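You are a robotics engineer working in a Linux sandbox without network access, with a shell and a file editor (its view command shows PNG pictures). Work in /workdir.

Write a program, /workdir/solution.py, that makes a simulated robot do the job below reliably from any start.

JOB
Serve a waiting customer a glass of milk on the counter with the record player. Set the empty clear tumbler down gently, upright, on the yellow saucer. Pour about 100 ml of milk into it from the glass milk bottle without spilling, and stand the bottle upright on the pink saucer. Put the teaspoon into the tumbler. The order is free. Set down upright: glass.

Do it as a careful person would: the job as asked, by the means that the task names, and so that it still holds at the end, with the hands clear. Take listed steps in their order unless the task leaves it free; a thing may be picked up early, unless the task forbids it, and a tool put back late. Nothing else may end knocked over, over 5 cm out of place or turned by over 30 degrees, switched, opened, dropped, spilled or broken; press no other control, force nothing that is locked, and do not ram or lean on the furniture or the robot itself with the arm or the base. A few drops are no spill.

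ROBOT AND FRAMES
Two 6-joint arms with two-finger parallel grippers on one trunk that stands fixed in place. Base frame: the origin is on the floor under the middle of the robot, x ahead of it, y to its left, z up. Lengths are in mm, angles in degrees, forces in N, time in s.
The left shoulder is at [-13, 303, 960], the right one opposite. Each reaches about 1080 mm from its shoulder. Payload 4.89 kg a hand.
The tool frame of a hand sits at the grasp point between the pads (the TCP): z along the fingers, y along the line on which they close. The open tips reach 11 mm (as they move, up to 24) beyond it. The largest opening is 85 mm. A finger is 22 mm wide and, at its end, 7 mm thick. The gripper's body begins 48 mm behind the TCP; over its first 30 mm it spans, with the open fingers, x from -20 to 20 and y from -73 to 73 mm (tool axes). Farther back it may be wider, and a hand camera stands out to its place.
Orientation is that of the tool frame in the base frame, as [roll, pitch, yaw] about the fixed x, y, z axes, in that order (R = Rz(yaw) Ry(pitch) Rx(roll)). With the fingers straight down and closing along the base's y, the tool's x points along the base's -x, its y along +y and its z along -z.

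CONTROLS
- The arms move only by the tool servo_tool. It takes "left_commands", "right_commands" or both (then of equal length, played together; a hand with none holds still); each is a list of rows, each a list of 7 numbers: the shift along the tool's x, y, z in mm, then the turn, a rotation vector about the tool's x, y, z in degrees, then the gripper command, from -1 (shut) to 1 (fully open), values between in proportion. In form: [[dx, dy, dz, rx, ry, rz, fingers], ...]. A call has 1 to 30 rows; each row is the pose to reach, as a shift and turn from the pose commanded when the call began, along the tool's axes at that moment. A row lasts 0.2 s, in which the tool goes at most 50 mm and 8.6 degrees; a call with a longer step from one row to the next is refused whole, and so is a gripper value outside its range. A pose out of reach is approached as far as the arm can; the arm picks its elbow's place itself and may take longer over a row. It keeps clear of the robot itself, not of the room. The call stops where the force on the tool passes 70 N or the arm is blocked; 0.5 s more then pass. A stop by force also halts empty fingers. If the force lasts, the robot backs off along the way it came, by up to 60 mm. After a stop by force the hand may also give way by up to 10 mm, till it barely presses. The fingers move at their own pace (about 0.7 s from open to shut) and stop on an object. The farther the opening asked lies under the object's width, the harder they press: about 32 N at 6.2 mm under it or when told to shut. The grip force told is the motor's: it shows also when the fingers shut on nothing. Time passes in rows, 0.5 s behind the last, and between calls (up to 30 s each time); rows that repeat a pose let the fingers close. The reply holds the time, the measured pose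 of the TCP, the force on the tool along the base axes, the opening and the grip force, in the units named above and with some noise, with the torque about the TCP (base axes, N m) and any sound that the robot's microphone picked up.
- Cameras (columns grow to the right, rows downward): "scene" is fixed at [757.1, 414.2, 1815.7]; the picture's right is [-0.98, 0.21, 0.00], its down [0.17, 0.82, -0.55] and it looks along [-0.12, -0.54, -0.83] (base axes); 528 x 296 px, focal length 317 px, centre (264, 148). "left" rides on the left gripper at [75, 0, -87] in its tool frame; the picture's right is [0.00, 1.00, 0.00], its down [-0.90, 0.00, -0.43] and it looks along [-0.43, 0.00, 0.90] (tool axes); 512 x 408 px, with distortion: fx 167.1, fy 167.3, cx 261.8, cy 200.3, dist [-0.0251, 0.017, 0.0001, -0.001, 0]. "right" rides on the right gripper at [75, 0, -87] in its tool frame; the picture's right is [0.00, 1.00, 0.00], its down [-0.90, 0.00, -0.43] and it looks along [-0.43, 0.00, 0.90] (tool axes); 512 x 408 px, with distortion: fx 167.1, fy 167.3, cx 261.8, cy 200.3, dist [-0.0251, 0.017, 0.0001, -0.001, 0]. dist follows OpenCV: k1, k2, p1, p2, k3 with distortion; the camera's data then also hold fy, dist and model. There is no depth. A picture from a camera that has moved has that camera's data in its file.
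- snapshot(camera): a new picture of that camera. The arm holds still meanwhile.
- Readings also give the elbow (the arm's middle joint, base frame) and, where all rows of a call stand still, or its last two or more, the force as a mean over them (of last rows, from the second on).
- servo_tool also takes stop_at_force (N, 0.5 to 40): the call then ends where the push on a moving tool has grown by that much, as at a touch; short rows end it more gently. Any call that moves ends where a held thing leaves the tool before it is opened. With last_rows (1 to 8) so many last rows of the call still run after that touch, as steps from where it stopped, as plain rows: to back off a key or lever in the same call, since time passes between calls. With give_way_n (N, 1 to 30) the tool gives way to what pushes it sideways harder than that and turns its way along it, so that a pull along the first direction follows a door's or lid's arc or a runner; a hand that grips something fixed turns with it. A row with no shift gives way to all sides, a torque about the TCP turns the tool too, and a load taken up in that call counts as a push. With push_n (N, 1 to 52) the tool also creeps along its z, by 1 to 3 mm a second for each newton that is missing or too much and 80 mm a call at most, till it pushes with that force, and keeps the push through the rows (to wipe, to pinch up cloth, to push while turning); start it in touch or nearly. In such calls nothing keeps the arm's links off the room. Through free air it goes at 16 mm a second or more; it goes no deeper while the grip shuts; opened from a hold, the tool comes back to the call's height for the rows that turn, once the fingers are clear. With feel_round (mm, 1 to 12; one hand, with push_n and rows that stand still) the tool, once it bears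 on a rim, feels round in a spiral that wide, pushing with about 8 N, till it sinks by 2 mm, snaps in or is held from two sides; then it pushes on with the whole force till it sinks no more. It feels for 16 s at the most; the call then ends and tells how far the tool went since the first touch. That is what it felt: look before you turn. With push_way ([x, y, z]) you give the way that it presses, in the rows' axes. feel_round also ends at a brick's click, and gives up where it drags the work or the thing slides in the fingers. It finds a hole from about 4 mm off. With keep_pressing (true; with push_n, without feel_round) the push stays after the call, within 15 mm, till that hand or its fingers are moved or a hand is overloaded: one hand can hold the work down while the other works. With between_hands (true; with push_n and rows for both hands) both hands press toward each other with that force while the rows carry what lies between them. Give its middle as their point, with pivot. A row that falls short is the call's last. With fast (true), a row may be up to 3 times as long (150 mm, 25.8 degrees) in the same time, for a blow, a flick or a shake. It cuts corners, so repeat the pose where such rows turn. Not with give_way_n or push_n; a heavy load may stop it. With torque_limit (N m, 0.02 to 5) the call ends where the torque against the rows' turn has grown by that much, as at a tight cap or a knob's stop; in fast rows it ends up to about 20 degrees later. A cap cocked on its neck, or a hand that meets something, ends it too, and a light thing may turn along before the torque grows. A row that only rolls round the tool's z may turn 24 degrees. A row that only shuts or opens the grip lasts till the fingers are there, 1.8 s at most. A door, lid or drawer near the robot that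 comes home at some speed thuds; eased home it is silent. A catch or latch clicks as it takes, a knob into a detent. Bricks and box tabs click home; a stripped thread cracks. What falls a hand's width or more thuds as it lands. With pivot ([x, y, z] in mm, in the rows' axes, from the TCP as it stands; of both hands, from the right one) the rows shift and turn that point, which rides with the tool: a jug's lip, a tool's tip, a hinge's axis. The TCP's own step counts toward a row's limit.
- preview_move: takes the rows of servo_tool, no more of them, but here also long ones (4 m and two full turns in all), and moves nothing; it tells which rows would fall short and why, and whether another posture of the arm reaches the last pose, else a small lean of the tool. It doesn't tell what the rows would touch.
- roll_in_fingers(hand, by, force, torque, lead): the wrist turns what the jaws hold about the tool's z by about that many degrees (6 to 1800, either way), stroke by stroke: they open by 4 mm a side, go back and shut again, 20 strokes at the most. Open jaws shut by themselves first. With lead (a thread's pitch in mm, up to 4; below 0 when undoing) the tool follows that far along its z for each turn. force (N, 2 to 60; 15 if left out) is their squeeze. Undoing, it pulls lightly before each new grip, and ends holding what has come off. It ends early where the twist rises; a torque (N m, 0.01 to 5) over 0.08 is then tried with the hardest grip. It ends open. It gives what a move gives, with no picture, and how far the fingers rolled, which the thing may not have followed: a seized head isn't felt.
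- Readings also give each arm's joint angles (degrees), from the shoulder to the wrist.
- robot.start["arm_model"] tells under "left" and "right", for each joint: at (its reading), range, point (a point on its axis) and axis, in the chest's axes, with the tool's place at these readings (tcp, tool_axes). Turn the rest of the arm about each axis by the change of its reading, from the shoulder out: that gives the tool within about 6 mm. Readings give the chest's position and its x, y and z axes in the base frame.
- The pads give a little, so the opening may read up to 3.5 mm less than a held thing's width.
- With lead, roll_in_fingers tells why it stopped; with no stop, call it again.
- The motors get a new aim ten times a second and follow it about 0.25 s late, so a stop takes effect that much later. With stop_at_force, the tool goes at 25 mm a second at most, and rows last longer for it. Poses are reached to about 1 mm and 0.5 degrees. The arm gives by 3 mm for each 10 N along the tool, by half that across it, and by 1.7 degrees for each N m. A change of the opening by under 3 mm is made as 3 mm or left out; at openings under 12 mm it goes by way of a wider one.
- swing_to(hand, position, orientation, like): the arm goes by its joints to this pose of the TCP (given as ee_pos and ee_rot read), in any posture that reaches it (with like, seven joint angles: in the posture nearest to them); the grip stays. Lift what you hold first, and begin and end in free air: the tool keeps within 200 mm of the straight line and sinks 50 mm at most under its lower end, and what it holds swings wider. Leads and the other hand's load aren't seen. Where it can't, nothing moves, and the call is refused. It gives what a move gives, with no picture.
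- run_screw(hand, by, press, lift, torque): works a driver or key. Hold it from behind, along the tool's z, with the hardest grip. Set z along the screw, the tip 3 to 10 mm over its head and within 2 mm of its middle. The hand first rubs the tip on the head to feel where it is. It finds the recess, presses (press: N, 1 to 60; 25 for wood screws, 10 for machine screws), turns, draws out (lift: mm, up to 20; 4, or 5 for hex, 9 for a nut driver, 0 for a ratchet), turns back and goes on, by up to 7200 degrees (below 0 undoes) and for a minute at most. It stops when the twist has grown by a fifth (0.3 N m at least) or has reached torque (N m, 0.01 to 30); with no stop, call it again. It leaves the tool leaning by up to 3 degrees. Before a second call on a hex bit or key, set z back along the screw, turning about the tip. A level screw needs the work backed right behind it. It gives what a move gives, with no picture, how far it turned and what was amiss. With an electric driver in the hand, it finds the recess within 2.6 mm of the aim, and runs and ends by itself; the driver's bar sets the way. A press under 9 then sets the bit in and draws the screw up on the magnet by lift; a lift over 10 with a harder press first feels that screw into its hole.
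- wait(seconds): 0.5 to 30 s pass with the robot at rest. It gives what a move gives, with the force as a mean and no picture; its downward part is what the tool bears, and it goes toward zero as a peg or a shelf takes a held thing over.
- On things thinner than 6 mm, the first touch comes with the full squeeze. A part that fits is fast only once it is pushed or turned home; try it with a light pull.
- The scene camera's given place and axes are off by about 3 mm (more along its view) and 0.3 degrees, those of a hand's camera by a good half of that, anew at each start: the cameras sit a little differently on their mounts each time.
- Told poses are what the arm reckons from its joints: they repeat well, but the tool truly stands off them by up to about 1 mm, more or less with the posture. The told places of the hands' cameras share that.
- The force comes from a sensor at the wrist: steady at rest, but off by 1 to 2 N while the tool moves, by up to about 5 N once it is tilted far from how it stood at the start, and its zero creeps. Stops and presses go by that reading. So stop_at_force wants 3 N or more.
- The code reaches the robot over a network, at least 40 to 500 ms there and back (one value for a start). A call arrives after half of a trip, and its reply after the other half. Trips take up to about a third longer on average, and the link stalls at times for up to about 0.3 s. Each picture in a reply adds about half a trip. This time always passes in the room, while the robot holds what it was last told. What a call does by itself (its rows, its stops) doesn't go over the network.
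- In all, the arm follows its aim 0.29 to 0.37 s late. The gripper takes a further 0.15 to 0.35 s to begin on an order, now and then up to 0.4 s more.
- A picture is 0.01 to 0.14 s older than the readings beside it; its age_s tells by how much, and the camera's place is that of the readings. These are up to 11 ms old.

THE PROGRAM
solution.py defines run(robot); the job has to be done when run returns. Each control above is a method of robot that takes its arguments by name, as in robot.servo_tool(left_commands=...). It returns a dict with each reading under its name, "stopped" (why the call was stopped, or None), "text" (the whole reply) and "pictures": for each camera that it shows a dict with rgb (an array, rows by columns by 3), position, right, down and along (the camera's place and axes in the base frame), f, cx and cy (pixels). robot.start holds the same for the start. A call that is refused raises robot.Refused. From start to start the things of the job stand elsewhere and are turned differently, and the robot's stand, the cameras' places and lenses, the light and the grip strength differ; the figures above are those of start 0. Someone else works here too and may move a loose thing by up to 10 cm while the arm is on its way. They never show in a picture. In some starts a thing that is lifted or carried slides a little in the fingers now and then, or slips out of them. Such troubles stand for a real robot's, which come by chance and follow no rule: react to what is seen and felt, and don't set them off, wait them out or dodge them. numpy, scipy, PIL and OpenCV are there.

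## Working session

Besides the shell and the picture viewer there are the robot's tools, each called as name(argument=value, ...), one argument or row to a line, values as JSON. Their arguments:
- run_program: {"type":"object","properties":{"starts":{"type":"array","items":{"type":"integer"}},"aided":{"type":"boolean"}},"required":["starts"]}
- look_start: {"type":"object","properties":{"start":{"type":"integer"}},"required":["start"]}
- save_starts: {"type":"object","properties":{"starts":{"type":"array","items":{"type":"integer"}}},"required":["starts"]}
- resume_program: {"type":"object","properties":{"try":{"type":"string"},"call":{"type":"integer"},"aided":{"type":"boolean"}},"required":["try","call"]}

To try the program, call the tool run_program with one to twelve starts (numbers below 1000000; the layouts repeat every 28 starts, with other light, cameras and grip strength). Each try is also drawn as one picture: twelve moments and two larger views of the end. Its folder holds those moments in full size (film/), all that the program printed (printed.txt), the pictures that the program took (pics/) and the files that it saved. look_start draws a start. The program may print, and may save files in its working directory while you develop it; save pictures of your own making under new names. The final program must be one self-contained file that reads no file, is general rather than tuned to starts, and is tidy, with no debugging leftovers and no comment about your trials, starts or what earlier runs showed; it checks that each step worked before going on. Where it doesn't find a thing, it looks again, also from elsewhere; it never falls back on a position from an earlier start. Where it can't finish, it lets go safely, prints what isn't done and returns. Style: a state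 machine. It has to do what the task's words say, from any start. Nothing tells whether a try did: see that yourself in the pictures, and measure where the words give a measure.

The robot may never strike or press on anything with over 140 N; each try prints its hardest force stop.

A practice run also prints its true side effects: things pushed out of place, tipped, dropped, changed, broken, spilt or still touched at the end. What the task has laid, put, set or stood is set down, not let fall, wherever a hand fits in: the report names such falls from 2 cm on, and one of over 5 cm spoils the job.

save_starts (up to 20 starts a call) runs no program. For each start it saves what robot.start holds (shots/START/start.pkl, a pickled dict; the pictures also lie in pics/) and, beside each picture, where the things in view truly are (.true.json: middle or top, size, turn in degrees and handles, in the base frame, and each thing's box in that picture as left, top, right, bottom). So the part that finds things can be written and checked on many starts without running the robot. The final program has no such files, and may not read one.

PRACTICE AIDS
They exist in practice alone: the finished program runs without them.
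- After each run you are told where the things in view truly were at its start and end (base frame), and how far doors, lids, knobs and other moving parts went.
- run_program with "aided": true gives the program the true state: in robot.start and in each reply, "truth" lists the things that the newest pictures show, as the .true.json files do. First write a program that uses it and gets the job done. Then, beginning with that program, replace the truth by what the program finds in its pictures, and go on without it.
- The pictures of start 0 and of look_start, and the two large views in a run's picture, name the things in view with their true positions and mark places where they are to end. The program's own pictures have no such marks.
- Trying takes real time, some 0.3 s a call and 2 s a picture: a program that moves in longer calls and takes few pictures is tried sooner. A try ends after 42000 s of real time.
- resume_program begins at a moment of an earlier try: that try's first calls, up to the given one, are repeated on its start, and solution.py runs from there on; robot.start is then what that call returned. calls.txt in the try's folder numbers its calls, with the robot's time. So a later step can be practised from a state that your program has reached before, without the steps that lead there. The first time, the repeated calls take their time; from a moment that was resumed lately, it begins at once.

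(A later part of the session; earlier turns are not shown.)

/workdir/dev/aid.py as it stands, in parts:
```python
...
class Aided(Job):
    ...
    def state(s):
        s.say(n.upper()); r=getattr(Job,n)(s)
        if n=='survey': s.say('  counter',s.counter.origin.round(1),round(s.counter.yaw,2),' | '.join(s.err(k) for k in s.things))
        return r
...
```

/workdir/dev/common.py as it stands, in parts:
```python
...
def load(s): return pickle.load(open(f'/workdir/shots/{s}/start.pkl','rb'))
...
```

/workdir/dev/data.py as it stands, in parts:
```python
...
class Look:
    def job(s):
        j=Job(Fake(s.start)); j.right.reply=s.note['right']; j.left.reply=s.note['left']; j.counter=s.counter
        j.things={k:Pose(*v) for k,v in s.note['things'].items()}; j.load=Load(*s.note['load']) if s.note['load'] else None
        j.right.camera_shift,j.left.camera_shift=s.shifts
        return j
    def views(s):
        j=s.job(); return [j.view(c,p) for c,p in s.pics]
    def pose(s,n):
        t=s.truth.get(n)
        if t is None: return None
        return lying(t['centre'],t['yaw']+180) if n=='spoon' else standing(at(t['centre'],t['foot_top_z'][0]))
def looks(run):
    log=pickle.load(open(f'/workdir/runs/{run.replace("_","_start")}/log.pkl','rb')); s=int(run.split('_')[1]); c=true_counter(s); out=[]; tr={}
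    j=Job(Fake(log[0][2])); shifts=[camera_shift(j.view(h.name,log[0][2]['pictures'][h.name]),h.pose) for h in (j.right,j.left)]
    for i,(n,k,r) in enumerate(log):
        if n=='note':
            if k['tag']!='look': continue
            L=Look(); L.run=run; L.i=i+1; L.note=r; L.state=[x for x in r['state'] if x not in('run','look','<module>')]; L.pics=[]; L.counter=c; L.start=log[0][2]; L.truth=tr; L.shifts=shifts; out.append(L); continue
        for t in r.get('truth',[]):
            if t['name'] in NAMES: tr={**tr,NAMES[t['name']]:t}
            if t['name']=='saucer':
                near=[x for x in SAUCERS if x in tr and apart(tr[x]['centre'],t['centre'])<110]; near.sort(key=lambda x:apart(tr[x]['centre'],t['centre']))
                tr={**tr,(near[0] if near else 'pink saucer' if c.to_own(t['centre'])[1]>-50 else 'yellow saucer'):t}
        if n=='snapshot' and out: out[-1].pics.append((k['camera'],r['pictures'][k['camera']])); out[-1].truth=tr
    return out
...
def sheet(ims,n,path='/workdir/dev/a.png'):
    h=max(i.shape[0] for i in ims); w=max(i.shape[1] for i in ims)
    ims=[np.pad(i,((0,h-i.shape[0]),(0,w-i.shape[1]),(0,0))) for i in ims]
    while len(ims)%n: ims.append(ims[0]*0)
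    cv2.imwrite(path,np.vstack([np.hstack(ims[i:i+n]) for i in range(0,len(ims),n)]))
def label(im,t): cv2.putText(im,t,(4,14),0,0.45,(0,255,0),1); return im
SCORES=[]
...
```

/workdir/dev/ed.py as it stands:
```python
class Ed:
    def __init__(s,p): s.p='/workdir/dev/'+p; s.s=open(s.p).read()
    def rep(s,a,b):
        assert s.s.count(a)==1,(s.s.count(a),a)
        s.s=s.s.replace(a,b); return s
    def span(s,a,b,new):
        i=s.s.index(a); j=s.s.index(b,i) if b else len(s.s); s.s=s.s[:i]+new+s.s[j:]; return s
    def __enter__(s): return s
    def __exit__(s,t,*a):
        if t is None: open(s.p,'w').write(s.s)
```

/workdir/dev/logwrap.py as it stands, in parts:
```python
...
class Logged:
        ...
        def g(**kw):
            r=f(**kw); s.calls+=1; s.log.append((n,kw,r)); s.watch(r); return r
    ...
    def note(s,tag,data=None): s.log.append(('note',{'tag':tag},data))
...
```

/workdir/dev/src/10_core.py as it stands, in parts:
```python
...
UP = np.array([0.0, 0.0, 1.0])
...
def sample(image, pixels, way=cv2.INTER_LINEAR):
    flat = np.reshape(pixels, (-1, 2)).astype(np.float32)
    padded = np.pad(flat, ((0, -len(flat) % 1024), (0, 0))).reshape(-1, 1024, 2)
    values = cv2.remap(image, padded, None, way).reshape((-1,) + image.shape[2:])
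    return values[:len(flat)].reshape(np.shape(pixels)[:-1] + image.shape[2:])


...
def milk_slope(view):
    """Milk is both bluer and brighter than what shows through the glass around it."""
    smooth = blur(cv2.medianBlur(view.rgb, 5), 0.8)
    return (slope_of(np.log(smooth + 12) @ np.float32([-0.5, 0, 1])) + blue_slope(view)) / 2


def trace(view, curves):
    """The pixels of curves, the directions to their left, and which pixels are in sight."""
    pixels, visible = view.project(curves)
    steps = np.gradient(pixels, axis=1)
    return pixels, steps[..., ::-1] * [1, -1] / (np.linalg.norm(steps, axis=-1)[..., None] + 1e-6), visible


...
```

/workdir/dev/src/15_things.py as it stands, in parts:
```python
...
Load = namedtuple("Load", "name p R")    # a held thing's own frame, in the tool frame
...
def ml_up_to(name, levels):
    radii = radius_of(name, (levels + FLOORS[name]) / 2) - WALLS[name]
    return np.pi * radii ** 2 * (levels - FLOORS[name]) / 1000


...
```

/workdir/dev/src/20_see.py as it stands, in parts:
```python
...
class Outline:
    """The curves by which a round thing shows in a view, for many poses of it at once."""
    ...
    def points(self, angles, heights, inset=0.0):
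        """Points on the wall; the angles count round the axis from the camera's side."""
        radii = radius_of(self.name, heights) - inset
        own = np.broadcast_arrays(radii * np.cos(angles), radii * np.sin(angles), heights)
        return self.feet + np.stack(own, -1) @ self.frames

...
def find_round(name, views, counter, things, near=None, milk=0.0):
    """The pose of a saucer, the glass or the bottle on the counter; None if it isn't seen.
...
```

run_program(
  starts=[22,6,10,9,11,12],
  aided=true,
)

```text
start 22: the program ran to its end; ended at 142 s after 98 calls; force stops 0; side effects: milk bottle is still touched; picture: runs/011_start22/film.png
truly, at the start (base frame, mm): glass middle [930.0, -270.0, 945.0], turned 180.0 degrees; saucer middle [775.0, -282.0, 907.0], turned 167.0 degrees; milk bottle middle [721.0, -109.0, 987.0], turned -86.0 degrees; saucer middle [655.0, 74.0, 907.0], turned -26.0 degrees; teaspoon middle [614.0, -405.0, 907.0], turned -66.0 degrees
truly, at the end (base frame, mm): glass middle [773.0, -283.0, 950.0], turned -179.0 degrees; saucer middle [775.0, -282.0, 907.0], turned 167.0 degrees; milk bottle middle [667.0, -109.0, 1027.0], turned -101.0 degrees; saucer middle [655.0, 74.0, 907.0], turned -26.0 degrees; teaspoon middle [614.0, -405.0, 907.0], turned -66.0 degrees; record player power switch middle [723.0, -415.0, 975.0], turned to -0.0 degrees (shut 0.0, open 50.0); wine tap middle [885.0, 20.0, 1242.0], turned to 0.0 degrees (shut 0.0, open 55.0)
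truly, parts that move: record player power switch turns from 0 (shut) to 50 (open) degrees: -0 at the start, -0 to -0 on the way, -0 at the end; record platter turns from 0 (shut) to 360 (open) degrees: -0 at the start, -0 to -0 on the way, -0 at the end; record speed dial turns from 0 (shut) to 90 (open) degrees: 0 at the start, 0 to 0 on the way, 0 at the end; wine tap turns from 0 (shut) to 55 (open) degrees: 0 at the start, 0 to 0 on the way, 0 at the end; ribbon print button slides from 0 (shut) to 3 (open) mm: -0 at the start, -0 to -0 on the way, -0 at the end; wrapping fifth column first drawer slides from 0 (shut) to 408 (open) mm: 0 at the start, 0 to 0 on the way, 0 at the end
, 'state']
[27 20 38s]   load glass slide [-0.1 -0.2 -0.5] w 69.6 err [-0.2 -0.5 -0.4]
[27 20 38s] PLACE_GLASS
[32 24 42s]   load glass slide [ 0.3  0.6 -0.2] w 69.6 err [ 0.3 -0.7  0.6]
[32 24 42s]   again off 2.3 yellow saucer [ 774. -284.  900.] err [-1.5 -1.8]
[41 32 56s]   again off 1.8 yellow saucer [ 772. -284.  900.] err [-3.3 -1.7]
[41 32 56s]   again off 1.6 glass [ 772. -284.  905.] err [-1.1 -1.1]
[41 32 56s] TAKE_BOTTLE
[47 37 69s]   again off 4.0 bottle [ 725. -108.  900.] err [3.7 0.9]
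[50 39 71s]   again off 0.6 bottle [ 724. -108.  900.] err [3.1 0.9]
  INHAND 54 80.2 bottle [ 0.6 -0.1  0.2] -0.3 77.6 ['take', 'take_bottle', 'state']
[56 44 80s]   load bottle slide [ 0.1 -1.8  1.2] w 77.6 err [-0.4  0.1  1.2]
[56 44 80s] POUR
[59 46 83s]   load bottle slide [0.3 0.  2.3] w 77.6 err [ 0.4 -0.4  3.2]
[59 46 83s]   again off 1.8 glass [ 772. -282.  905.] err [-1.4  0.7]
[59 46 83s]   gauge milk 0.0 full 294.8924666631357 kept 520.0 bottle 294.8924666631357 glass None
[59 46 83s]   tip Pour(yaw=np.float64(0.8086639426689857), side=-1) 294.8924666631357 196.89246666313568
[62 48 90s]   load bottle slide [-0.4 -4.8 -0.8] w 77.6 err [ 0.1 -0.1 -1. ]
[66 51 94s]   step 74.79 model -63 glass None
[69 53 96s]   step 75.29 model -54 glass None
[72 55 98s]   step 75.79 model -44 glass None
[75 57 99s]   step 76.29 model -35 glass None
[78 59 101s]   step 76.79 model -25 glass None
[81 61 103s]   step 77.29 model -15 glass None
[84 63 105s]   step 77.79 model -6 glass None
[87 65 106s]   step 78.29 model 4 glass None
[90 67 108s]   step 78.79 model 13 glass None
[93 69 110s]   step 79.29 model 23 glass None
[96 71 112s]   step 79.79 model 32 glass None
[99 73 113s]   step 80.29 model 41 glass None
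[102 75 115s]   step 80.79 model 51 glass None
[105 77 117s]   step 81.29 model 60 glass None
[108 79 119s]   step 81.79 model 69 glass None
[111 81 121s]   step 82.29 model 78 glass None
[114 83 122s]   step 82.79 model 87 glass None
[117 85 124s]   step 83.29 model 96 glass None
[120 87 126s]   wait glass None
[123 89 128s]   wait glass None
[126 91 130s]   wait glass None
[129 93 132s]   back glass None
[132 95 134s]   back glass None
[136 98 142s]   load bottle slide [0.1 0.5 2.5] w 77.6 err [ 0.7 -0.8  4.1]
[136 98 142s]   gauge milk 121.8 full 294.8924666631357 kept 196.9 bottle 168.98332359348223 glass 121.84907811245404
Not done: the bottle isn't on the pink saucer; the teaspoon isn't in the tumbler; the hand has found no safe place for what it holds

start 6: the program ran to its end; ended at 173 s after 99 calls; force stops 0; side effects: milk bottle is still touched; picture: runs/011_start6/film.png
truly, at the start (base frame, mm): glass middle [809.0, -121.0, 945.0], turned 38.0 degrees; saucer middle [680.0, 0.0, 907.0], turned 0.0 degrees; milk bottle middle [1048.0, -139.0, 987.0], turned 141.0 degrees; saucer middle [647.0, 157.0, 907.0], turned 73.0 degrees; teaspoon middle [701.0, -142.0, 907.0], turned -119.0 degrees
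truly, at the end (base frame, mm): glass middle [680.0, 1.0, 950.0], turned 55.0 degrees; saucer middle [680.0, 0.0, 907.0], turned 0.0 degrees; milk bottle middle [631.0, -216.0, 1010.0], turned 153.0 degrees; saucer middle [647.0, 157.0, 907.0], turned 73.0 degrees; teaspoon middle [701.0, -142.0, 907.0], turned -119.0 degrees; record player power switch middle [723.0, -315.0, 975.0], turned to -0.0 degrees (shut 0.0, open 50.0); record platter middle [880.0, -460.0, 970.0], turned to -0.0 degrees (shut 0.0, open 360.0); record player middle [875.0, -500.0, 942.0], turned -90.0 degrees
truly, parts that move: record player power switch turns from 0 (shut) to 50 (open) degrees: -0 at the start, -0 to -0 on the way, -0 at the end; record platter turns from 0 (shut) to 360 (open) degrees: -0 at the start, -0 to -0 on the way, -0 at the end; record speed dial turns from 0 (shut) to 90 (open) degrees: 0 at the start, 0 to 0 on the way, 0 at the end; wine tap turns from 0 (shut) to 55 (open) degrees: 0 at the start, 0 to 0 on the way, 0 at the end; ribbon print button slides from 0 (shut) to 3 (open) mm: -0 at the start, -0 to -0 on the way, -0 at the end; wrapping fifth column first drawer slides from 0 (shut) to 408 (open) mm: 0 at the start, 0 to 0 on the way, 0 at the end
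900.] err [-0.1  0.4]
[45 35 68s]   again off 1.0 yellow saucer [680.   1. 900.] err [0.3 1.3]
[45 35 68s]   again off 1.8 glass [682.  -0. 905.] err [ 1.6 -1.3]
[45 35 68s] TAKE_BOTTLE
[51 40 83s]   again off 1.5 bottle [1050. -140.  900.] err [ 2.5 -1. ]
  INHAND 55 93.5 bottle [ 0.  -0.2  2.4] -0.1 77.8 ['take', 'take_bottle', 'state']
[57 45 94s]   load bottle slide [-1.3 -0.2  0.9] w 77.8 err [1.2 0.2 0.8]
[57 45 94s] POUR
  INHAND 58 99.4 bottle [-12.1  -0.1   2.6] 3.0 77.8 ['travel', 'face_glass', 'pour', 'state']
[60 47 99s]   load bottle slide [11.2 -4.   3. ] w 77.8 err [ 0.4  0.1 -0.4]
[60 47 99s]   again off 1.0 glass [681.   0. 905.] err [ 0.8 -0.7]
[60 47 99s]   gauge milk 0.0 full 246.29595530291857 kept 520.0 bottle 246.29595530291857 glass None
[60 47 99s]   tip Pour(yaw=np.float64(24.025896096764548), side=1) 246.29595530291857 148.29595530291857
  INHAND 61 106.9 bottle [-12.   -0.6   2.1] -0.2 77.8 ['turn_to', '_tip', 'pour', 'state']
[63 49 107s]   load bottle slide [10.9 -4.2  3.3] w 77.8 err [ 0.6  0.6 -0.1]
[67 52 112s]   step 77.35 model -63 glass None
[70 54 114s]   step 77.85 model -53 glass None
[73 56 117s]   step 78.35 model -44 glass None
[76 58 119s]   step 78.85 model -34 glass None
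[79 60 121s]   step 79.35 model -25 glass None
[82 62 124s]   step 79.85 model -16 glass None
[85 64 126s]   step 80.35 model -6 glass None
[88 66 128s]   step 80.85 model 3 glass None
[91 68 130s]   step 81.35 model 12 glass None
[94 70 133s]   step 81.85 model 22 glass None
[97 72 135s]   step 82.35 model 31 glass None
[100 74 137s]   step 82.85 model 40 glass None
[103 76 140s]   step 83.35 model 49 glass None
[106 78 142s]   step 83.85 model 58 glass None
[109 80 144s]   step 84.35 model 66 glass None
[112 82 146s]   step 84.85 model 75 glass None
[115 84 149s]   step 85.35 model 84 glass None
[118 86 151s]   step 85.85 model 92 glass 93.57355377110869
[121 88 153s]   wait glass None
[124 90 156s]   wait glass 103.40438688519102
[127 92 158s]   wait glass 105.68897377982282
[130 94 161s]   back glass None
[133 96 163s]   back glass None
  INHAND 135 171.8 bottle [-15.8  -0.6   3.1] 0.9 77.8 ['travel', 'pour', 'state']
[137 99 172s]   load bottle slide [14.9 -4.9  3.8] w 77.8 err [ 0.3  0.6 -0.7]
[137 99 172s]   gauge milk 99.9 full 246.29595530291857 kept 148.3 bottle 150.20739874976198 glass 101.8846524715345
Not done: the bottle isn't on the pink saucer; the teaspoon isn't in the tumbler; the hand has found no safe place for what it holds

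start 10: the program ran to its end; ended at 149 s after 98 calls; force stops 0; side effects: milk bottle is still touched; picture: runs/011_start10/film.png
truly, at the start (base frame, mm): glass middle [855.0, -140.0, 945.0], turned -96.0 degrees; saucer middle [676.0, -72.0, 907.0], turned -70.0 degrees; milk bottle middle [975.0, -179.0, 987.0], turned -122.0 degrees; saucer middle [662.0, 130.0, 907.0], turned -120.0 degrees; teaspoon middle [623.0, -278.0, 907.0], turned -66.0 degrees
truly, at the end (base frame, mm): glass middle [677.0, -72.0, 950.0], turned -85.0 degrees; saucer middle [676.0, -72.0, 907.0], turned -69.0 degrees; milk bottle middle [613.0, -285.0, 1028.0], turned -107.0 degrees; saucer middle [662.0, 130.0, 907.0], turned -120.0 degrees; teaspoon middle [623.0, -278.0, 907.0], turned -66.0 degrees; record player power switch middle [723.0, -365.0, 975.0], turned to -0.0 degrees (shut 0.0, open 50.0); record platter middle [880.0, -510.0, 970.0], turned to -0.0 degrees (shut 0.0, open 360.0); record player middle [875.0, -550.0, 942.0], turned -90.0 degrees; wrapping fifth column first drawer middle [779.0, -550.0, 706.0], slid to 0.0 (shut 0.0, open 408.0)
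truly, parts that move: record player power switch turns from 0 (shut) to 50 (open) degrees: -0 at the start, -0 to -0 on the way, -0 at the end; record platter turns from 0 (shut) to 360 (open) degrees: -0 at the start, -0 to -0 on the way, -0 at the end; record speed dial turns from 0 (shut) to 90 (open) degrees: 0 at the start, 0 to 0 on the way, 0 at the end; wine tap turns from 0 (shut) to 55 (open) degrees: 0 at the start, 0 to 0 on the way, 0 at the end; ribbon print button slides from 0 (shut) to 3 (open) mm: -0 at the start, -0 to -0 on the way, -0 at the end; wrapping fifth column first drawer slides from 0 (shut) to 408 (open) mm: 0 at the start, 0 to 0 on the way, 0 at the end
0.8] w 70.0 err [ 0.4 -0.5 -0.8]
[27 20 38s] PLACE_GLASS
[32 24 42s]   load glass slide [-0.5  0.  -0.7] w 70.0 err [ 1.3  0.3 -1.3]
[32 24 42s]   again off 0.4 yellow saucer [677. -72. 900.] err [ 0.6 -0.5]
[41 32 56s]   again off 1.0 yellow saucer [676. -72. 900.] err [0.2 0.4]
[41 32 56s]   again off 1.9 glass [678. -74. 905.] err [ 0.8 -1.9]
[41 32 56s] TAKE_BOTTLE
[47 37 69s]   again off 1.5 bottle [ 977. -179.  900.] err [ 2.1 -0.1]
  INHAND 51 79.5 bottle [-1.  -0.4  1.5] -0.0 78.0 ['take', 'take_bottle', 'state']
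[53 42 80s]   load bottle slide [-0.7 -1.6  0.4] w 78.0 err [1.3 0.4 0.3]
[53 42 80s] POUR
[56 44 85s]   load bottle slide [-1.  -0.2  1.9] w 78.0 err [1.1 0.2 1.8]
[56 44 85s]   again off 2.2 glass [676. -72. 905.] err [-0.5 -0.2]
[56 44 85s]   gauge milk 0.0 full 225.311098124643 kept 520.0 bottle 225.311098124643 glass None
[56 44 85s]   tip Pour(yaw=np.float64(19.256637694491154), side=1) 225.311098124643 127.311098124643
[59 46 92s]   load bottle slide [-0.4 -3.2 -0.3] w 78.0 err [ 0.3  0.1 -0.8]
[63 49 97s]   step 78.47 model -63 glass None
[66 51 98s]   step 78.97 model -53 glass None
[69 53 101s]   step 79.47 model -44 glass None
[72 55 102s]   step 79.97 model -34 glass None
[75 57 104s]   step 80.47 model -25 glass None
[78 59 106s]   step 80.97 model -16 glass None
[81 61 108s]   step 81.47 model -6 glass None
[84 63 110s]   step 81.97 model 3 glass None
[87 65 111s]   step 82.47 model 12 glass None
[90 67 113s]   step 82.97 model 21 glass None
[93 69 115s]   step 83.47 model 30 glass None
[96 71 117s]   step 83.97 model 39 glass None
[99 73 119s]   step 84.47 model 47 glass None
[102 75 121s]   step 84.97 model 56 glass 75.71775520632683
[105 77 123s]   step 85.47 model 65 glass None
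[108 79 124s]   step 85.97 model 73 glass None
[111 81 126s]   step 86.47 model 81 glass None
[114 83 128s]   step 86.97 model 89 glass None
[117 85 130s]   step 87.47 model 97 glass 117.97471124361064
[120 87 132s]   wait glass 128.8651687639683
[123 89 134s]   wait glass 132.0008947097589
[126 91 136s]   wait glass 135.14738776170427
[129 93 138s]   back glass 138.30466230394705
[132 95 141s]   back glass 135.93569507066897
[136 98 148s]   load bottle slide [-0.9 -2.2 -0.4] w 78.0 err [ 0.3 -0.3 -0.3]
[136 98 148s]   gauge milk 132.0 full 225.311098124643 kept 127.3 bottle 122.59574456782045 glass 132.0008947097589
Not done: the bottle isn't on the pink saucer; the teaspoon isn't in the tumbler; the hand has found no safe place for what it holds

start 9: the program ran to its end; ended at 136 s after 98 calls; force stops 0; side effects: milk bottle is still touched; picture: runs/011_start9/film.png
truly, at the start (base frame, mm): glass middle [803.0, -158.0, 945.0], turned 130.0 degrees; saucer middle [664.0, -168.0, 907.0], turned 76.0 degrees; milk bottle middle [983.0, -171.0, 987.0], turned 39.0 degrees; saucer middle [678.0, 101.0, 907.0], turned 49.0 degrees; teaspoon middle [629.0, -345.0, 907.0], turned -91.0 degrees; record player power switch middle [723.0, -365.0, 975.0], turned to -0.0 degrees (shut 0.0, open 50.0)
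truly, at the end (base frame, mm): glass middle [666.0, -167.0, 950.0], turned 133.0 degrees; saucer middle [664.0, -168.0, 907.0], turned 76.0 degrees; milk bottle middle [497.0, -21.0, 1028.0], turned 37.0 degrees; saucer middle [678.0, 101.0, 907.0], turned 49.0 degrees; teaspoon middle [629.0, -345.0, 907.0], turned -91.0 degrees; record player power switch middle [723.0, -365.0, 975.0], turned to -0.0 degrees (shut 0.0, open 50.0)
truly, parts that move: record player power switch turns from 0 (shut) to 50 (open) degrees: -0 at the start, -0 to -0 on the way, -0 at the end; record platter turns from 0 (shut) to 360 (open) degrees: -0 at the start, -0 to -0 on the way, -0 at the end; record speed dial turns from 0 (shut) to 90 (open) degrees: 0 at the start, 0 to 0 on the way, 0 at the end; wine tap turns from 0 (shut) to 55 (open) degrees: 0 at the start, 0 to 0 on the way, 0 at the end; ribbon print button slides from 0 (shut) to 3 (open) mm: -0 at the start, -0 to -0 on the way, -0 at the end
20 35s] PLACE_GLASS
[32 24 38s]   load glass slide [-0.6  1.   0. ] w 70.9 err [ 0.7  0.4 -0.9]
[32 24 38s]   again off 0.5 yellow saucer [ 664. -167.  900.] err [0.1 1.2]
[41 32 51s]   again off 1.1 yellow saucer [ 663. -166.  900.] err [-1.   1.7]
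[41 32 51s]   again off 8.0 glass [ 672. -165.  906.] err [5.8 2.5]
[41 32 51s] TAKE_BOTTLE
[47 37 63s]   again off 2.5 bottle [ 984. -170.  900.] err [0.6 1.2]
  INHAND 51 72.3 bottle [0.1 0.1 2.3] -0.1 77.6 ['take', 'take_bottle', 'state']
[53 42 72s]   load bottle slide [1.  0.5 0.9] w 77.6 err [-1.1 -0.1  1.3]
[53 42 72s] POUR
[56 44 80s]   load bottle slide [ 0.4 -0.9  0.2] w 77.6 err [-0.2 -0.   0.1]
[56 44 80s]   again off 8.3 glass [ 663. -165.  905.] err [-2.5  1.9]
[59 46 83s]   load bottle slide [ 0.2 -1.  -0.2] w 77.6 err [ 0.5 -0.5 -1. ]
[59 46 83s]   again off 0.8 glass [ 663. -164.  905.] err [-2.7  2.6]
[59 46 83s]   gauge milk 0.0 full 258.44508314297286 kept 520.0 bottle 258.44508314297286 glass None
[59 46 83s]   tip Pour(yaw=np.float64(12.894980974463305), side=-1) 258.44508314297286 160.44508314297286
[62 48 90s]   load bottle slide [ 0.8 -1.4  0.4] w 77.6 err [-0.6  1.2 -1.2]
[66 51 94s]   step 76.71 model -63 glass None
[69 53 96s]   step 77.21 model -54 glass None
[72 55 97s]   step 77.71 model -44 glass None
[75 57 98s]   step 78.21 model -34 glass None
[78 59 100s]   step 78.71 model -25 glass None
[81 61 102s]   step 79.21 model -16 glass None
[84 63 103s]   step 79.71 model -6 glass None
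[87 65 105s]   step 80.21 model 3 glass None
[90 67 106s]   step 80.71 model 13 glass None
[93 69 108s]   step 81.21 model 22 glass None
[96 71 109s]   step 81.71 model 31 glass None
[99 73 111s]   step 82.21 model 40 glass None
[102 75 112s]   step 82.71 model 49 glass None
[105 77 114s]   step 83.21 model 58 glass None
[108 79 115s]   step 83.71 model 67 glass None
[111 81 116s]   step 84.21 model 76 glass 95.07869850168571
[114 83 118s]   step 84.71 model 85 glass None
[117 85 120s]   step 85.21 model 93 glass None
[120 87 122s]   wait glass None
[123 89 123s]   wait glass None
[126 91 125s]   wait glass None
[129 93 126s]   back glass None
[132 95 128s]   back glass None
[136 98 136s]   load bottle slide [ 0.4 -0.9 -0.2] w 77.6 err [-0.1  0.  -0.2]
[136 98 136s]   gauge milk 118.7 full 258.44508314297286 kept 160.4 bottle 160.14759425526094 glass 118.74824592118134
Not done: the bottle isn't on the pink saucer; the teaspoon isn't in the tumbler; the hand has found no safe place for what it holds

start 11: the program ran to its end; ended at 132 s after 98 calls; force stops 0; side effects: milk bottle is still touched; picture: runs/011_start11/film.png
truly, at the start (base frame, mm): glass middle [998.0, -178.0, 945.0], turned 23.0 degrees; saucer middle [648.0, 14.0, 907.0], turned -100.0 degrees; milk bottle middle [847.0, -20.0, 987.0], turned -34.0 degrees; saucer middle [643.0, 216.0, 907.0], turned 141.0 degrees; teaspoon middle [655.0, -139.0, 907.0], turned 110.0 degrees; record player power switch middle [723.0, -315.0, 975.0], turned to -0.0 degrees (shut 0.0, open 50.0)
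truly, at the end (base frame, mm): glass middle [647.0, 16.0, 950.0], turned 45.0 degrees; saucer middle [648.0, 14.0, 907.0], turned -100.0 degrees; milk bottle middle [606.0, -202.0, 1027.0], turned -34.0 degrees; saucer middle [643.0, 216.0, 907.0], turned 141.0 degrees; teaspoon middle [655.0, -139.0, 907.0], turned 110.0 degrees; record player power switch middle [723.0, -315.0, 975.0], turned to -0.0 degrees (shut 0.0, open 50.0); record platter middle [880.0, -460.0, 970.0], turned to -0.0 degrees (shut 0.0, open 360.0); record player middle [875.0, -500.0, 942.0], turned -90.0 degrees
truly, parts that move: record player power switch turns from 0 (shut) to 50 (open) degrees: -0 at the start, -0 to -0 on the way, -0 at the end; record platter turns from 0 (shut) to 360 (open) degrees: -0 at the start, -0 to -0 on the way, -0 at the end; record speed dial turns from 0 (shut) to 90 (open) degrees: 0 at the start, 0 to 0 on the way, 0 at the end; wine tap turns from 0 (shut) to 55 (open) degrees: 0 at the start, 0 to 0 on the way, 0 at the end; ribbon print button slides from 0 (shut) to 3 (open) mm: -0 at the start, -0 to -0 on the way, -0 at the end
.3 -0.9 -1.5] w 70.9 err [-0.3 -1.3 -0.9]
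[30 22 38s] PLACE_GLASS
[35 26 43s]   load glass slide [ 0.  -0.4 -0.1] w 70.9 err [ 0.7 -1.1 -0.1]
[35 26 43s]   again off 1.4 yellow saucer [646.  14. 900.] err [-1.8  0.2]
[44 34 56s]   again off 2.5 yellow saucer [645.  12. 900.] err [-3.4 -1.7]
[44 34 56s]   again off 2.7 glass [644.  15. 905.] err [-3.4 -1. ]
[44 34 56s] TAKE_BOTTLE
[50 39 68s]   again off 2.2 bottle [849. -21. 900.] err [ 2.  -1.3]
  INHAND 54 76.6 bottle [-0.8 -1.7  2. ] -0.2 79.2 ['take', 'take_bottle', 'state']
[56 44 77s]   load bottle slide [ 0.6 -0.4  1. ] w 79.2 err [-0.4  1.7  0.8]
[56 44 77s] POUR
[59 46 82s]   load bottle slide [ 0.5 -0.4  0.8] w 79.2 err [-0.2  1.4  0.5]
[59 46 82s]   again off 3.1 glass [646.  13. 905.] err [-1.1 -3.2]
[59 46 82s]   gauge milk 0.0 full 315.8773238414113 kept 520.0 bottle 315.8773238414113 glass None
[59 46 82s]   tip Pour(yaw=np.float64(26.69929643800524), side=1) 315.8773238414113 217.87732384141128
[62 48 88s]   load bottle slide [-0.6 -0.8  0. ] w 79.2 err [-1.5  0.1  0.2]
  INHAND 64 92.3 bottle [ 1.4 -0.2  2.1] 0.2 79.2 ['turn_to', '_tip', 'pour', 'state']
[66 51 92s]   step 73.69 model -63 glass None
[69 53 94s]   step 74.19 model -53 glass None
[72 55 95s]   step 74.69 model -44 glass None
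[75 57 96s]   step 75.19 model -35 glass None
[78 59 98s]   step 75.69 model -25 glass None
[81 61 99s]   step 76.19 model -15 glass None
[84 63 101s]   step 76.69 model -6 glass None
[87 65 102s]   step 77.19 model 4 glass None
[90 67 104s]   step 77.69 model 13 glass None
[93 69 105s]   step 78.19 model 23 glass None
[96 71 106s]   step 78.69 model 32 glass None
[99 73 108s]   step 79.19 model 42 glass None
[102 75 109s]   step 79.69 model 51 glass 48.929615298498994
[105 77 111s]   step 80.19 model 60 glass 60.40414529951015
[108 79 112s]   step 80.69 model 70 glass None
[111 81 113s]   step 81.19 model 79 glass None
[114 83 115s]   step 81.69 model 88 glass None
[117 85 116s]   step 82.19 model 97 glass None
[120 87 118s]   wait glass None
[123 89 119s]   wait glass None
[126 91 121s]   wait glass 117.20184546463454
[129 93 123s]   back glass None
[132 95 124s]   back glass None
[136 98 131s]   load bottle slide [-0.5 -0.8  0. ] w 79.2 err [0.6 0.8 0.1]
[136 98 131s]   gauge milk 103.0 full 315.8773238414113 kept 217.9 bottle 213.16197028458873 glass 107.97954839748454
Not done: the bottle isn't on the pink saucer; the teaspoon isn't in the tumbler; the hand has found no safe place for what it holds

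start 12: the program ran to its end; ended at 137 s after 96 calls; force stops 0; side effects: milk bottle is still touched; picture: runs/011_start12/film.png
truly, at the start (base frame, mm): glass middle [777.0, -278.0, 945.0], turned 68.0 degrees; saucer middle [806.0, -128.0, 907.0], turned -91.0 degrees; milk bottle middle [1020.0, -202.0, 987.0], turned -57.0 degrees; saucer middle [668.0, -76.0, 907.0], turned -90.0 degrees; teaspoon middle [670.0, -350.0, 907.0], turned -73.0 degrees
truly, at the end (base frame, mm): glass middle [806.0, -129.0, 950.0], turned 78.0 degrees; saucer middle [806.0, -128.0, 907.0], turned -91.0 degrees; milk bottle middle [746.0, -321.0, 1026.0], turned -54.0 degrees; saucer middle [668.0, -76.0, 907.0], turned -90.0 degrees; teaspoon middle [670.0, -350.0, 907.0], turned -73.0 degrees; record player power switch middle [773.0, -415.0, 975.0], turned to -0.0 degrees (shut 0.0, open 50.0); record platter middle [930.0, -560.0, 970.0], turned to -0.0 degrees (shut 0.0, open 360.0); record player middle [925.0, -600.0, 942.0], turned -90.0 degrees; wrapping fifth column first drawer middle [829.0, -600.0, 706.0], slid to 0.0 (shut 0.0, open 408.0); wine tap middle [935.0, 20.0, 1242.0], turned to 0.0 degrees (shut 0.0, open 55.0)
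truly, parts that move: record player power switch turns from 0 (shut) to 50 (open) degrees: -0 at the start, -0 to -0 on the way, -0 at the end; record platter turns from 0 (shut) to 360 (open) degrees: -0 at the start, -0 to -0 on the way, -0 at the end; record speed dial turns from 0 (shut) to 90 (open) degrees: 0 at the start, 0 to 0 on the way, 0 at the end; wine tap turns from 0 (shut) to 55 (open) degrees: 0 at the start, 0 to 0 on the way, 0 at the end; ribbon print button slides from 0 (shut) to 3 (open) mm: -0 at the start, -0 to -0 on the way, -0 at the end; wrapping fifth column first drawer slides from 0 (shut) to 408 (open) mm: 0 at the start, 0 to 0 on the way, 0 at the end
take_glass', 'state']
[27 20 38s]   load glass slide [-0.2 -0.6 -0.1] w 70.7 err [-0.6  0.5 -0.4]
[27 20 38s] PLACE_GLASS
[32 24 41s]   load glass slide [ 0.5  0.1 -0.1] w 70.7 err [-0.6  0.1  0.7]
[32 24 41s]   again off 2.3 yellow saucer [ 807. -129.  900.] err [ 0.7 -1.3]
[41 32 55s]   again off 2.2 yellow saucer [ 804. -129.  900.] err [-1.6 -1.3]
[41 32 55s]   again off 5.1 glass [ 812. -130.  905.] err [ 5.8 -0.6]
[41 32 55s] TAKE_BOTTLE
[47 37 68s]   again off 2.7 bottle [1023. -201.  900.] err [3.2 0.8]
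  INHAND 51 76.7 bottle [ 0.2 -0.1  0.6] -0.3 79.1 ['take', 'take_bottle', 'state']
[53 42 77s]   load bottle slide [-1.7 -2.   0.3] w 79.1 err [1.5 0.1 0.5]
[53 42 77s] POUR
[56 44 81s]   load bottle slide [-1.5  1.2  0.3] w 79.1 err [1.5 0.2 4.8]
[56 44 81s]   again off 5.8 glass [ 806. -128.  905.] err [0.4 1.4]
[56 44 81s]   gauge milk 0.0 full 259.5495493102505 kept 520.0 bottle 259.5495493102505 glass None
[56 44 81s]   tip Pour(yaw=np.float64(11.117972825652537), side=1) 259.5495493102505 161.54954931025048
[59 46 88s]   load bottle slide [-0.6 -2.1  0.9] w 79.1 err [0.8 0.8 1.5]
[63 49 92s]   step 76.65 model -63 glass None
[66 51 94s]   step 77.15 model -54 glass None
[69 53 95s]   step 77.65 model -44 glass None
[72 55 97s]   step 78.15 model -34 glass None
[75 57 98s]   step 78.65 model -25 glass None
[78 59 100s]   step 79.15 model -16 glass None
[81 61 102s]   step 79.65 model -6 glass None
[84 63 104s]   step 80.15 model 3 glass None
[87 65 105s]   step 80.65 model 13 glass None
[90 67 107s]   step 81.15 model 22 glass None
[93 69 108s]   step 81.65 model 31 glass None
[96 71 110s]   step 82.15 model 40 glass None
[99 73 112s]   step 82.65 model 49 glass None
[102 75 113s]   step 83.15 model 58 glass None
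[105 77 115s]   step 83.65 model 67 glass None
[108 79 117s]   step 84.15 model 76 glass None
[111 81 118s]   step 84.65 model 85 glass None
[114 83 120s]   step 85.15 model 93 glass 102.6441874765878
[117 85 122s]   wait glass None
[120 87 124s]   wait glass 114.88725927175118
[123 89 126s]   wait glass 114.88725927175118
[126 91 127s]   back glass 117.97471124361064
[129 93 129s]   back glass 116.42964835950073
[133 96 136s]   load bottle slide [-1.3 -2.2  0.4] w 79.1 err [1.4 0.4 0.7]
[133 96 136s]   gauge milk 105.3 full 259.5495493102505 kept 161.5 bottle 171.19225592803758 glass 112.57868507513854
Not done: the bottle isn't on the pink saucer; the teaspoon isn't in the tumbler; the hand has found no safe place for what it holds
```

```bash
cd /workdir/dev; python - <<'E'
import pickle,cv2,numpy as np
from data import sheet,label
ims=[]
for s,side in ((22,-1),(10,1),(6,1),(9,-1),(11,1),(12,1)):
    log=pickle.load(open(f'/workdir/runs/011_start{s}/log.pkl','rb'))
    sn=[i for i,(n,k,r) in enumerate(log) if n=='snapshot'][-24:-1]
    for i in [sn[k] for k in (4,6,8,10,12,14,17,20,22)]:
        p=log[i][2]['pictures']['right']['rgb'][:,:,::-1]
        p=p[20:300,:215] if side>0 else p[20:300,:-216:-1]
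        ims.append(label(np.ascontiguousarray(np.clip(p*(190/np.percentile(p,85)),0,255).astype(np.uint8)),f'{s}:{i}'))
sheet(ims,9)
E
```

```text
(no output)
```

View /workdir/dev/a.png

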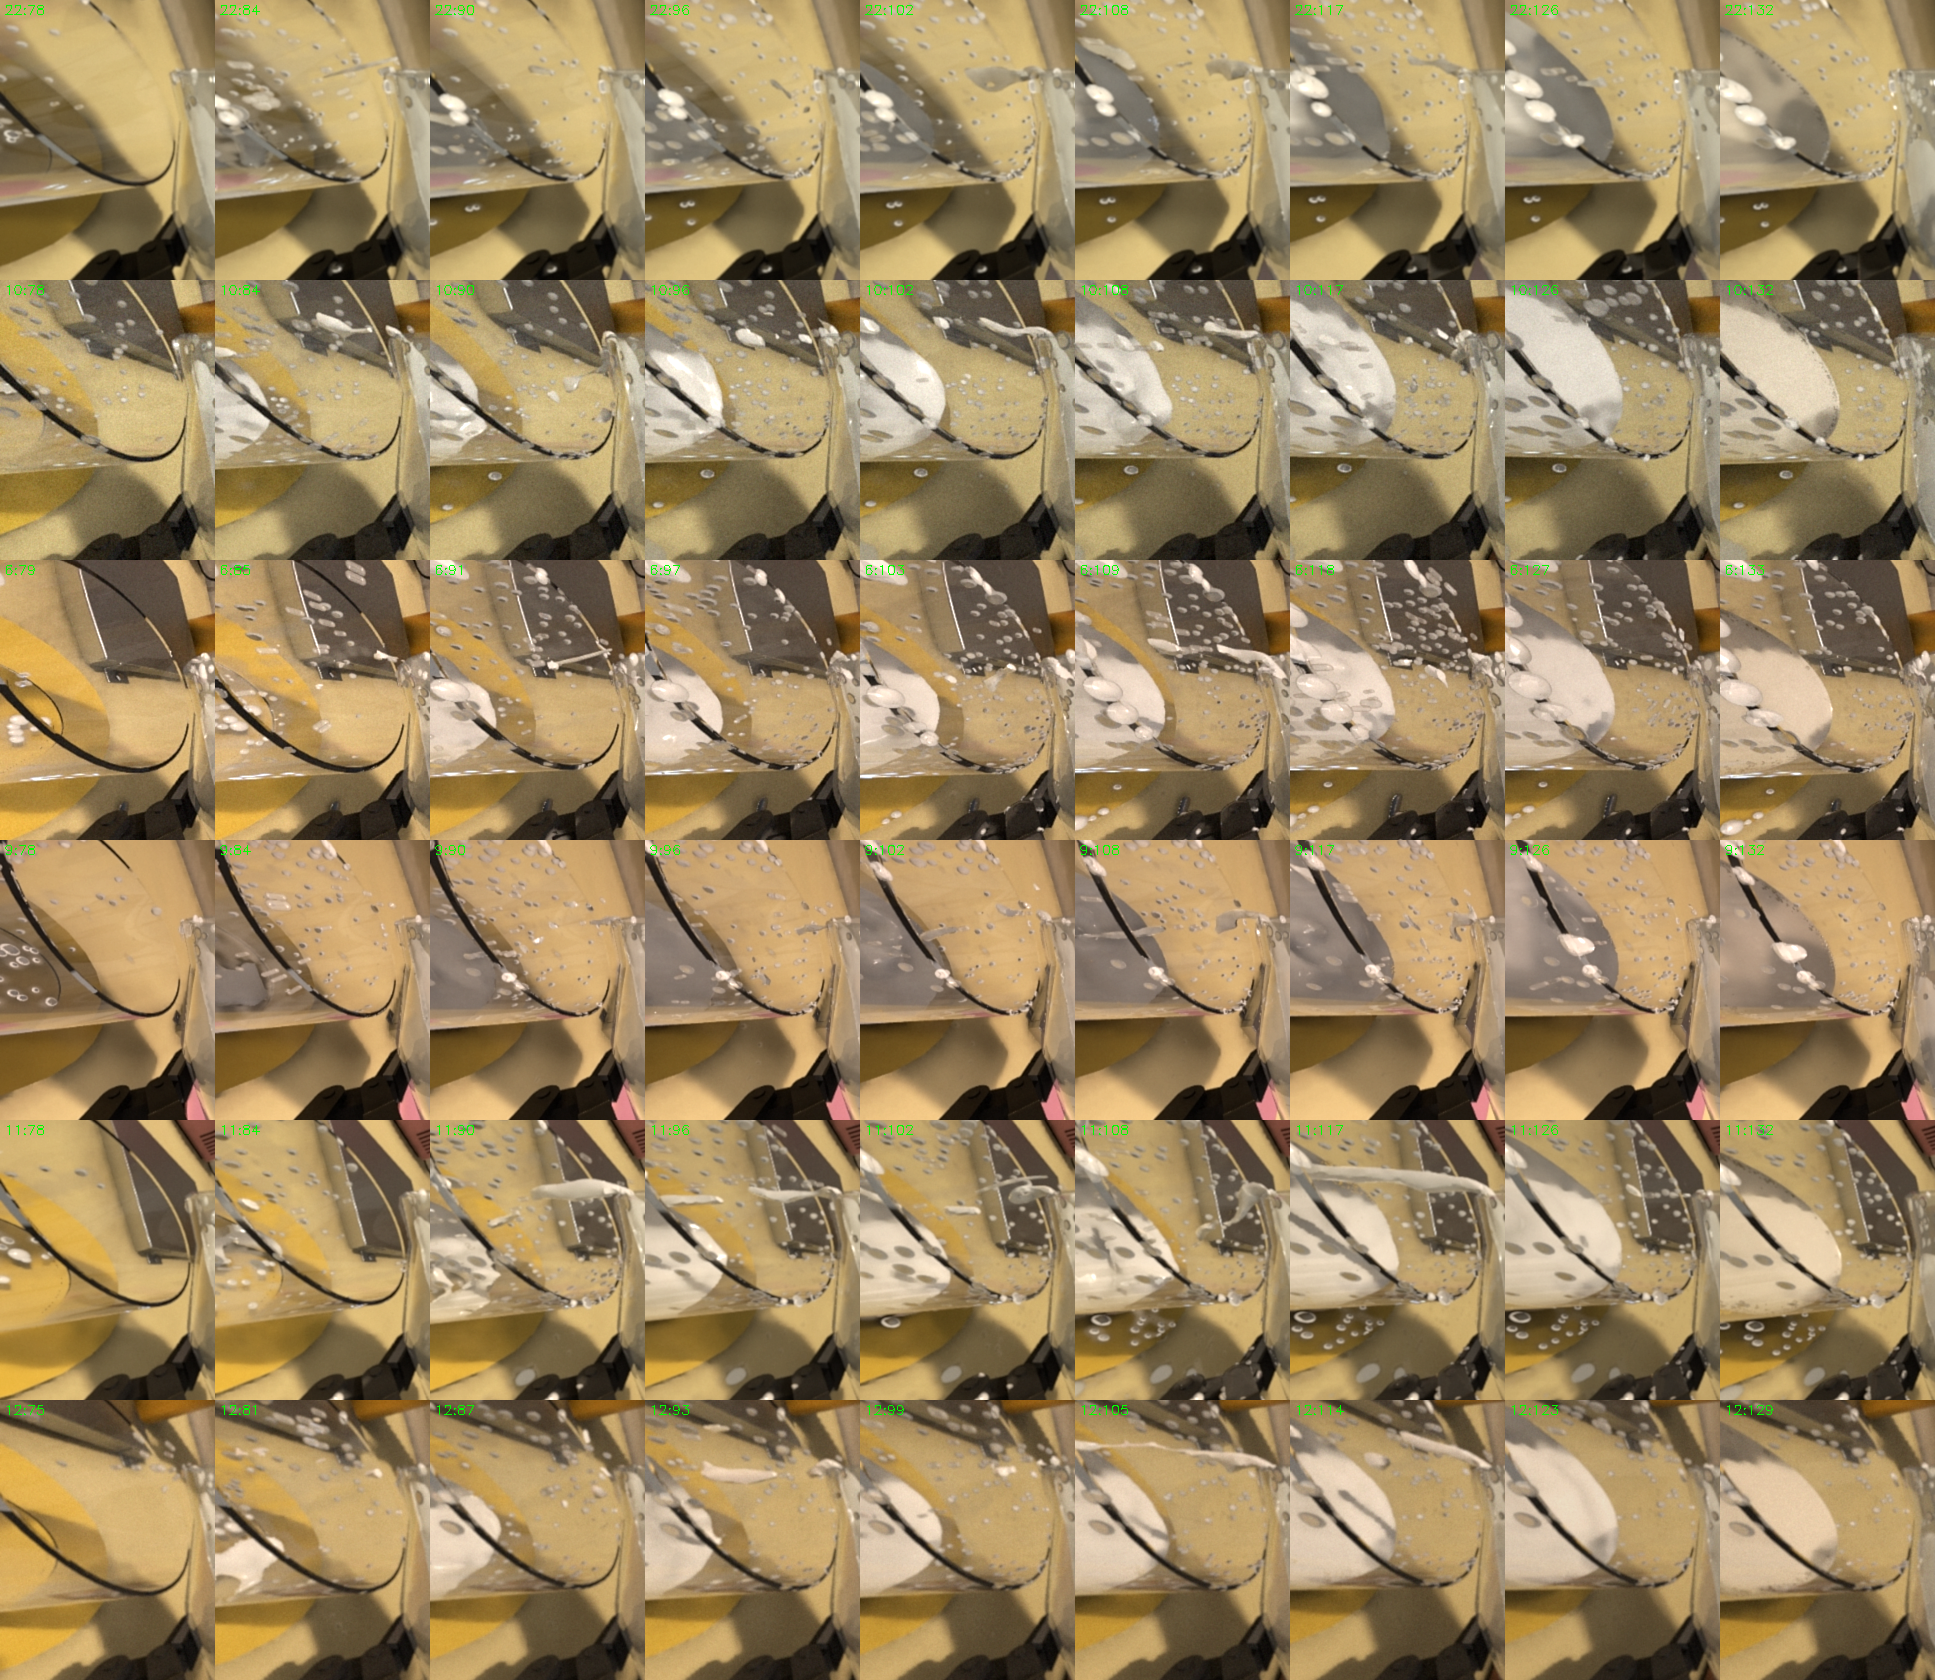

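```bash
cd /workdir/dev; export OMP_NUM_THREADS=1 OPENBLAS_NUM_THREADS=1
python - <<'E'
from ed import Ed
with Ed('data.py') as e:
    e.rep("        j.right.camera_shift,j.left.camera_shift=s.shifts\n","        j.right.camera_shift,j.left.camera_shift=s.shifts\n        if s.note.get('as_taken'): j.as_taken=Load(*s.note['as_taken'])\n        j.milk=s.note.get('milk',0)\n")
    e.rep("if x not in('run','look','<module>')]","if x not in('run','look','<module>','state')]")
E
cat > t_tilt.py <<'E'
from data import *
np.set_printoptions(precision=1,suppress=True,linewidth=220)
def level(view,glass):
    levels=np.arange(8,64,.25); shape=Outline('glass',view,np.tile(glass.p,(len(levels),1)),UP)
    px,ac,vis=trace(view,shape.points(np.linspace(-3.1,3.1,64),levels[:,None],2.0))
    edge=(sample(milk_slope(view),px)*ac).sum(-1)*vis
    s=edge.sum(1)/np.maximum(vis.sum(1),16); k=s.argmax()
    return float(ml_up_to('glass',levels[k])),s[k],vis[k].sum()
for run in sys.argv[1:]:
    ls=looks(run); tl=[l for l in ls if l.state[0] in('_tip','tip')]; j=tl[0].job(); g=j.things['glass']; tr=tl[0].pose('glass'); v=tl[0].views()[0]
    f=find_round('glass',[v],tl[0].counter,j.things,g.p)
    print(run,'prog',(g.p-tr.p),'refined',f and (f.p-tr.p),'%.2f'%SCORES[-1])
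    rows=[[level(l.views()[0],x) for x in (g,tr,f or g)] for l in tl[3:]]
    for k in range(3): print('  ',' '.join('%4.0f'%r[k][0] for r in rows))
    print('  ',' '.join('%4.2f'%r[2][1] for r in rows)); print('  ',' '.join('%4d'%r[2][2] for r in rows))
    l=ls[-1]; v=l.views()[0]; print('   viewpoint',[np.round(level(v,x),2) for x in (g,tr,f or g)])
E
(python t_tilt.py 011_22 011_6 011_10 >/tmp/a.txt & python t_tilt.py 011_9 011_11 011_12 > /tmp/b.txt; wait); cat /tmp/a.txt /tmp/b.txt
```

```text
011_22 prog [-1.4  0.7  0. ] refined [-0.2  1.   0. ] 0.56
     73   51   53   34   15   30   37   33   45   59   62   65   80   94   96  110  115  118  122  128  128
     14  170  166   31    9   39   34   29   37   57   59   63   76   90   93  108  112  116  124  125  125
     44   48   22   30   11   26   33   29   42   55   59   61   82   90   93  107  112  116  119  126  125
   0.03 0.03 0.04 0.19 0.15 0.17 0.24 0.23 0.17 0.25 0.29 0.25 0.18 0.33 0.24 0.28 0.31 0.30 0.28 0.23 0.23
     29   31   28   29   25   27   28   26   30   30   30   31   33   33   33   35   35   37   37   38   38
   viewpoint [array([121.8,   0.5,  64. ]), array([119.5,   0.5,  64. ]), array([121.1,   0.5,  64. ])]
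011_6 prog [ 0.8 -0.7  0. ] refined [ 0.6 -0.2  0. ] 0.58
     15   13   13   33   27   23   20   21   36   45   46   53   68   74   78   93   99  101  106  103  104
     45   14   15   36   26   28   22   25   37   45   48   57   70   75   80   94  101  104  107  106  106
     43  168   13   33   27   25   20   22   36   44   46   55   68   74   79   93  100  102  106  105  105
   0.09 0.07 0.07 0.13 0.30 0.28 0.36 0.35 0.40 0.32 0.36 0.41 0.44 0.41 0.39 0.41 0.47 0.49 0.50 0.41 0.40
     31   45   27   30   28   28   27   26   29   29   30   30   32   32   33   34   35   35   36   37   37
   viewpoint [array([101.9,   0.5,  64. ]), array([101.9,   0.5,  64. ]), array([101.1,   0.5,  64. ])]
011_10 prog [-0.5 -0.2  0. ] refined None 0.41
     12   18   17   13   16   24   29   32   48   69   68   76   87   95  106  110  118  130  134  134  139  136
     20   16   14   10   14   22   27   30   47   68   67   74   85   94  105  108  116  128  132  134  138  134
     12   18   17   13   16   24   29   32   48   69   68   76   87   95  106  110  118  130  134  134  139  136
   0.05 0.09 0.19 0.16 0.24 0.32 0.31 0.35 0.34 0.36 0.35 0.45 0.46 0.38 0.35 0.32 0.47 0.44 0.45 0.45 0.44 0.35
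     23   23   24   22   22   23   24   23   26   28   29   29   30   30   33   33   33   35   35   35   37   36
   viewpoint [array([132. ,   0.5,  64. ]), array([131.2,   0.5,  64. ]), array([132. ,   0.5,  64. ])]
011_9 prog [-2.7  2.6  0. ] refined [-1.3  1.3  0. ] 0.66
     39   57   42   58   29    5   24   33   59   36   67   68   84   94  110   98  111  112  124  121  120
      5    5    5   58   45   27   16   28   45   46   60   55   76   88  101   97  111  110  116  119  119
    118  134  121    5   26  131   15   30   52   52   61   56   77   88   76   94  116  112  117  121  120
   0.06 0.05 0.06 0.11 0.16 0.17 0.20 0.21 0.19 0.18 0.25 0.23 0.28 0.33 0.22 0.27 0.28 0.36 0.37 0.33 0.32
     41   44   42   28   31   43   29   31   33   33   33   33   35   37   35   37   40   39   40   42   41
   viewpoint [array([119.5,   0.5,  64. ]), array([113.3,   0.5,  64. ]), array([116.4,   0.5,  64. ])]
011_11 prog [-1.1 -3.2  0. ] refined None 0.51
     58   55   68   33   27   11   10   34   44   46   48   60   68   74   84   97  106  112  117  113  113
    130  147  146   32   18   46    5   26   35   37   58   56   60   69   83   95  104  108  112  111  111
     58   55   68   33   27   11   10   34   44   46   48   60   68   74   84   97  106  112  117  113  113
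   0.11 0.13 0.10 0.18 0.25 0.27 0.24 0.31 0.30 0.33 0.35 0.48 0.37 0.31 0.31 0.32 0.31 0.36 0.36 0.35 0.34
     35   35   36   31   31   29   28   30   30   32   32   32   34   34   36   36   37   37   38   39   40
   viewpoint [array([108. ,   0.5,  64. ]), array([101.9,   0.5,  64. ]), array([108. ,   0.5,  64. ])]
011_12 prog [0.4 1.4 0. ] refined None 0.47
     63   67   68   13   13   62   36   25   33   48   54   55   70   76   98  103  106  115  115  117  116
    157  145  149   12   43   26   54   26   25   54   58   55   71   77   97  103  110  114  115  118  116
     63   67   68   13   13   62   36   25   33   48   54   55   70   76   98  103  106  115  115  117  116
   0.11 0.07 0.10 0.12 0.27 0.21 0.27 0.35 0.36 0.43 0.41 0.33 0.41 0.29 0.36 0.38 0.34 0.45 0.40 0.49 0.49
     32   32   32   27   26   32   28   26   27   29   29   29   31   31   33   35   35   35   35   38   37
   viewpoint [array([111.8,   0.4,  64. ]), array([114.9,   0.4,  64. ]), array([111.8,   0.4,  64. ])]
```

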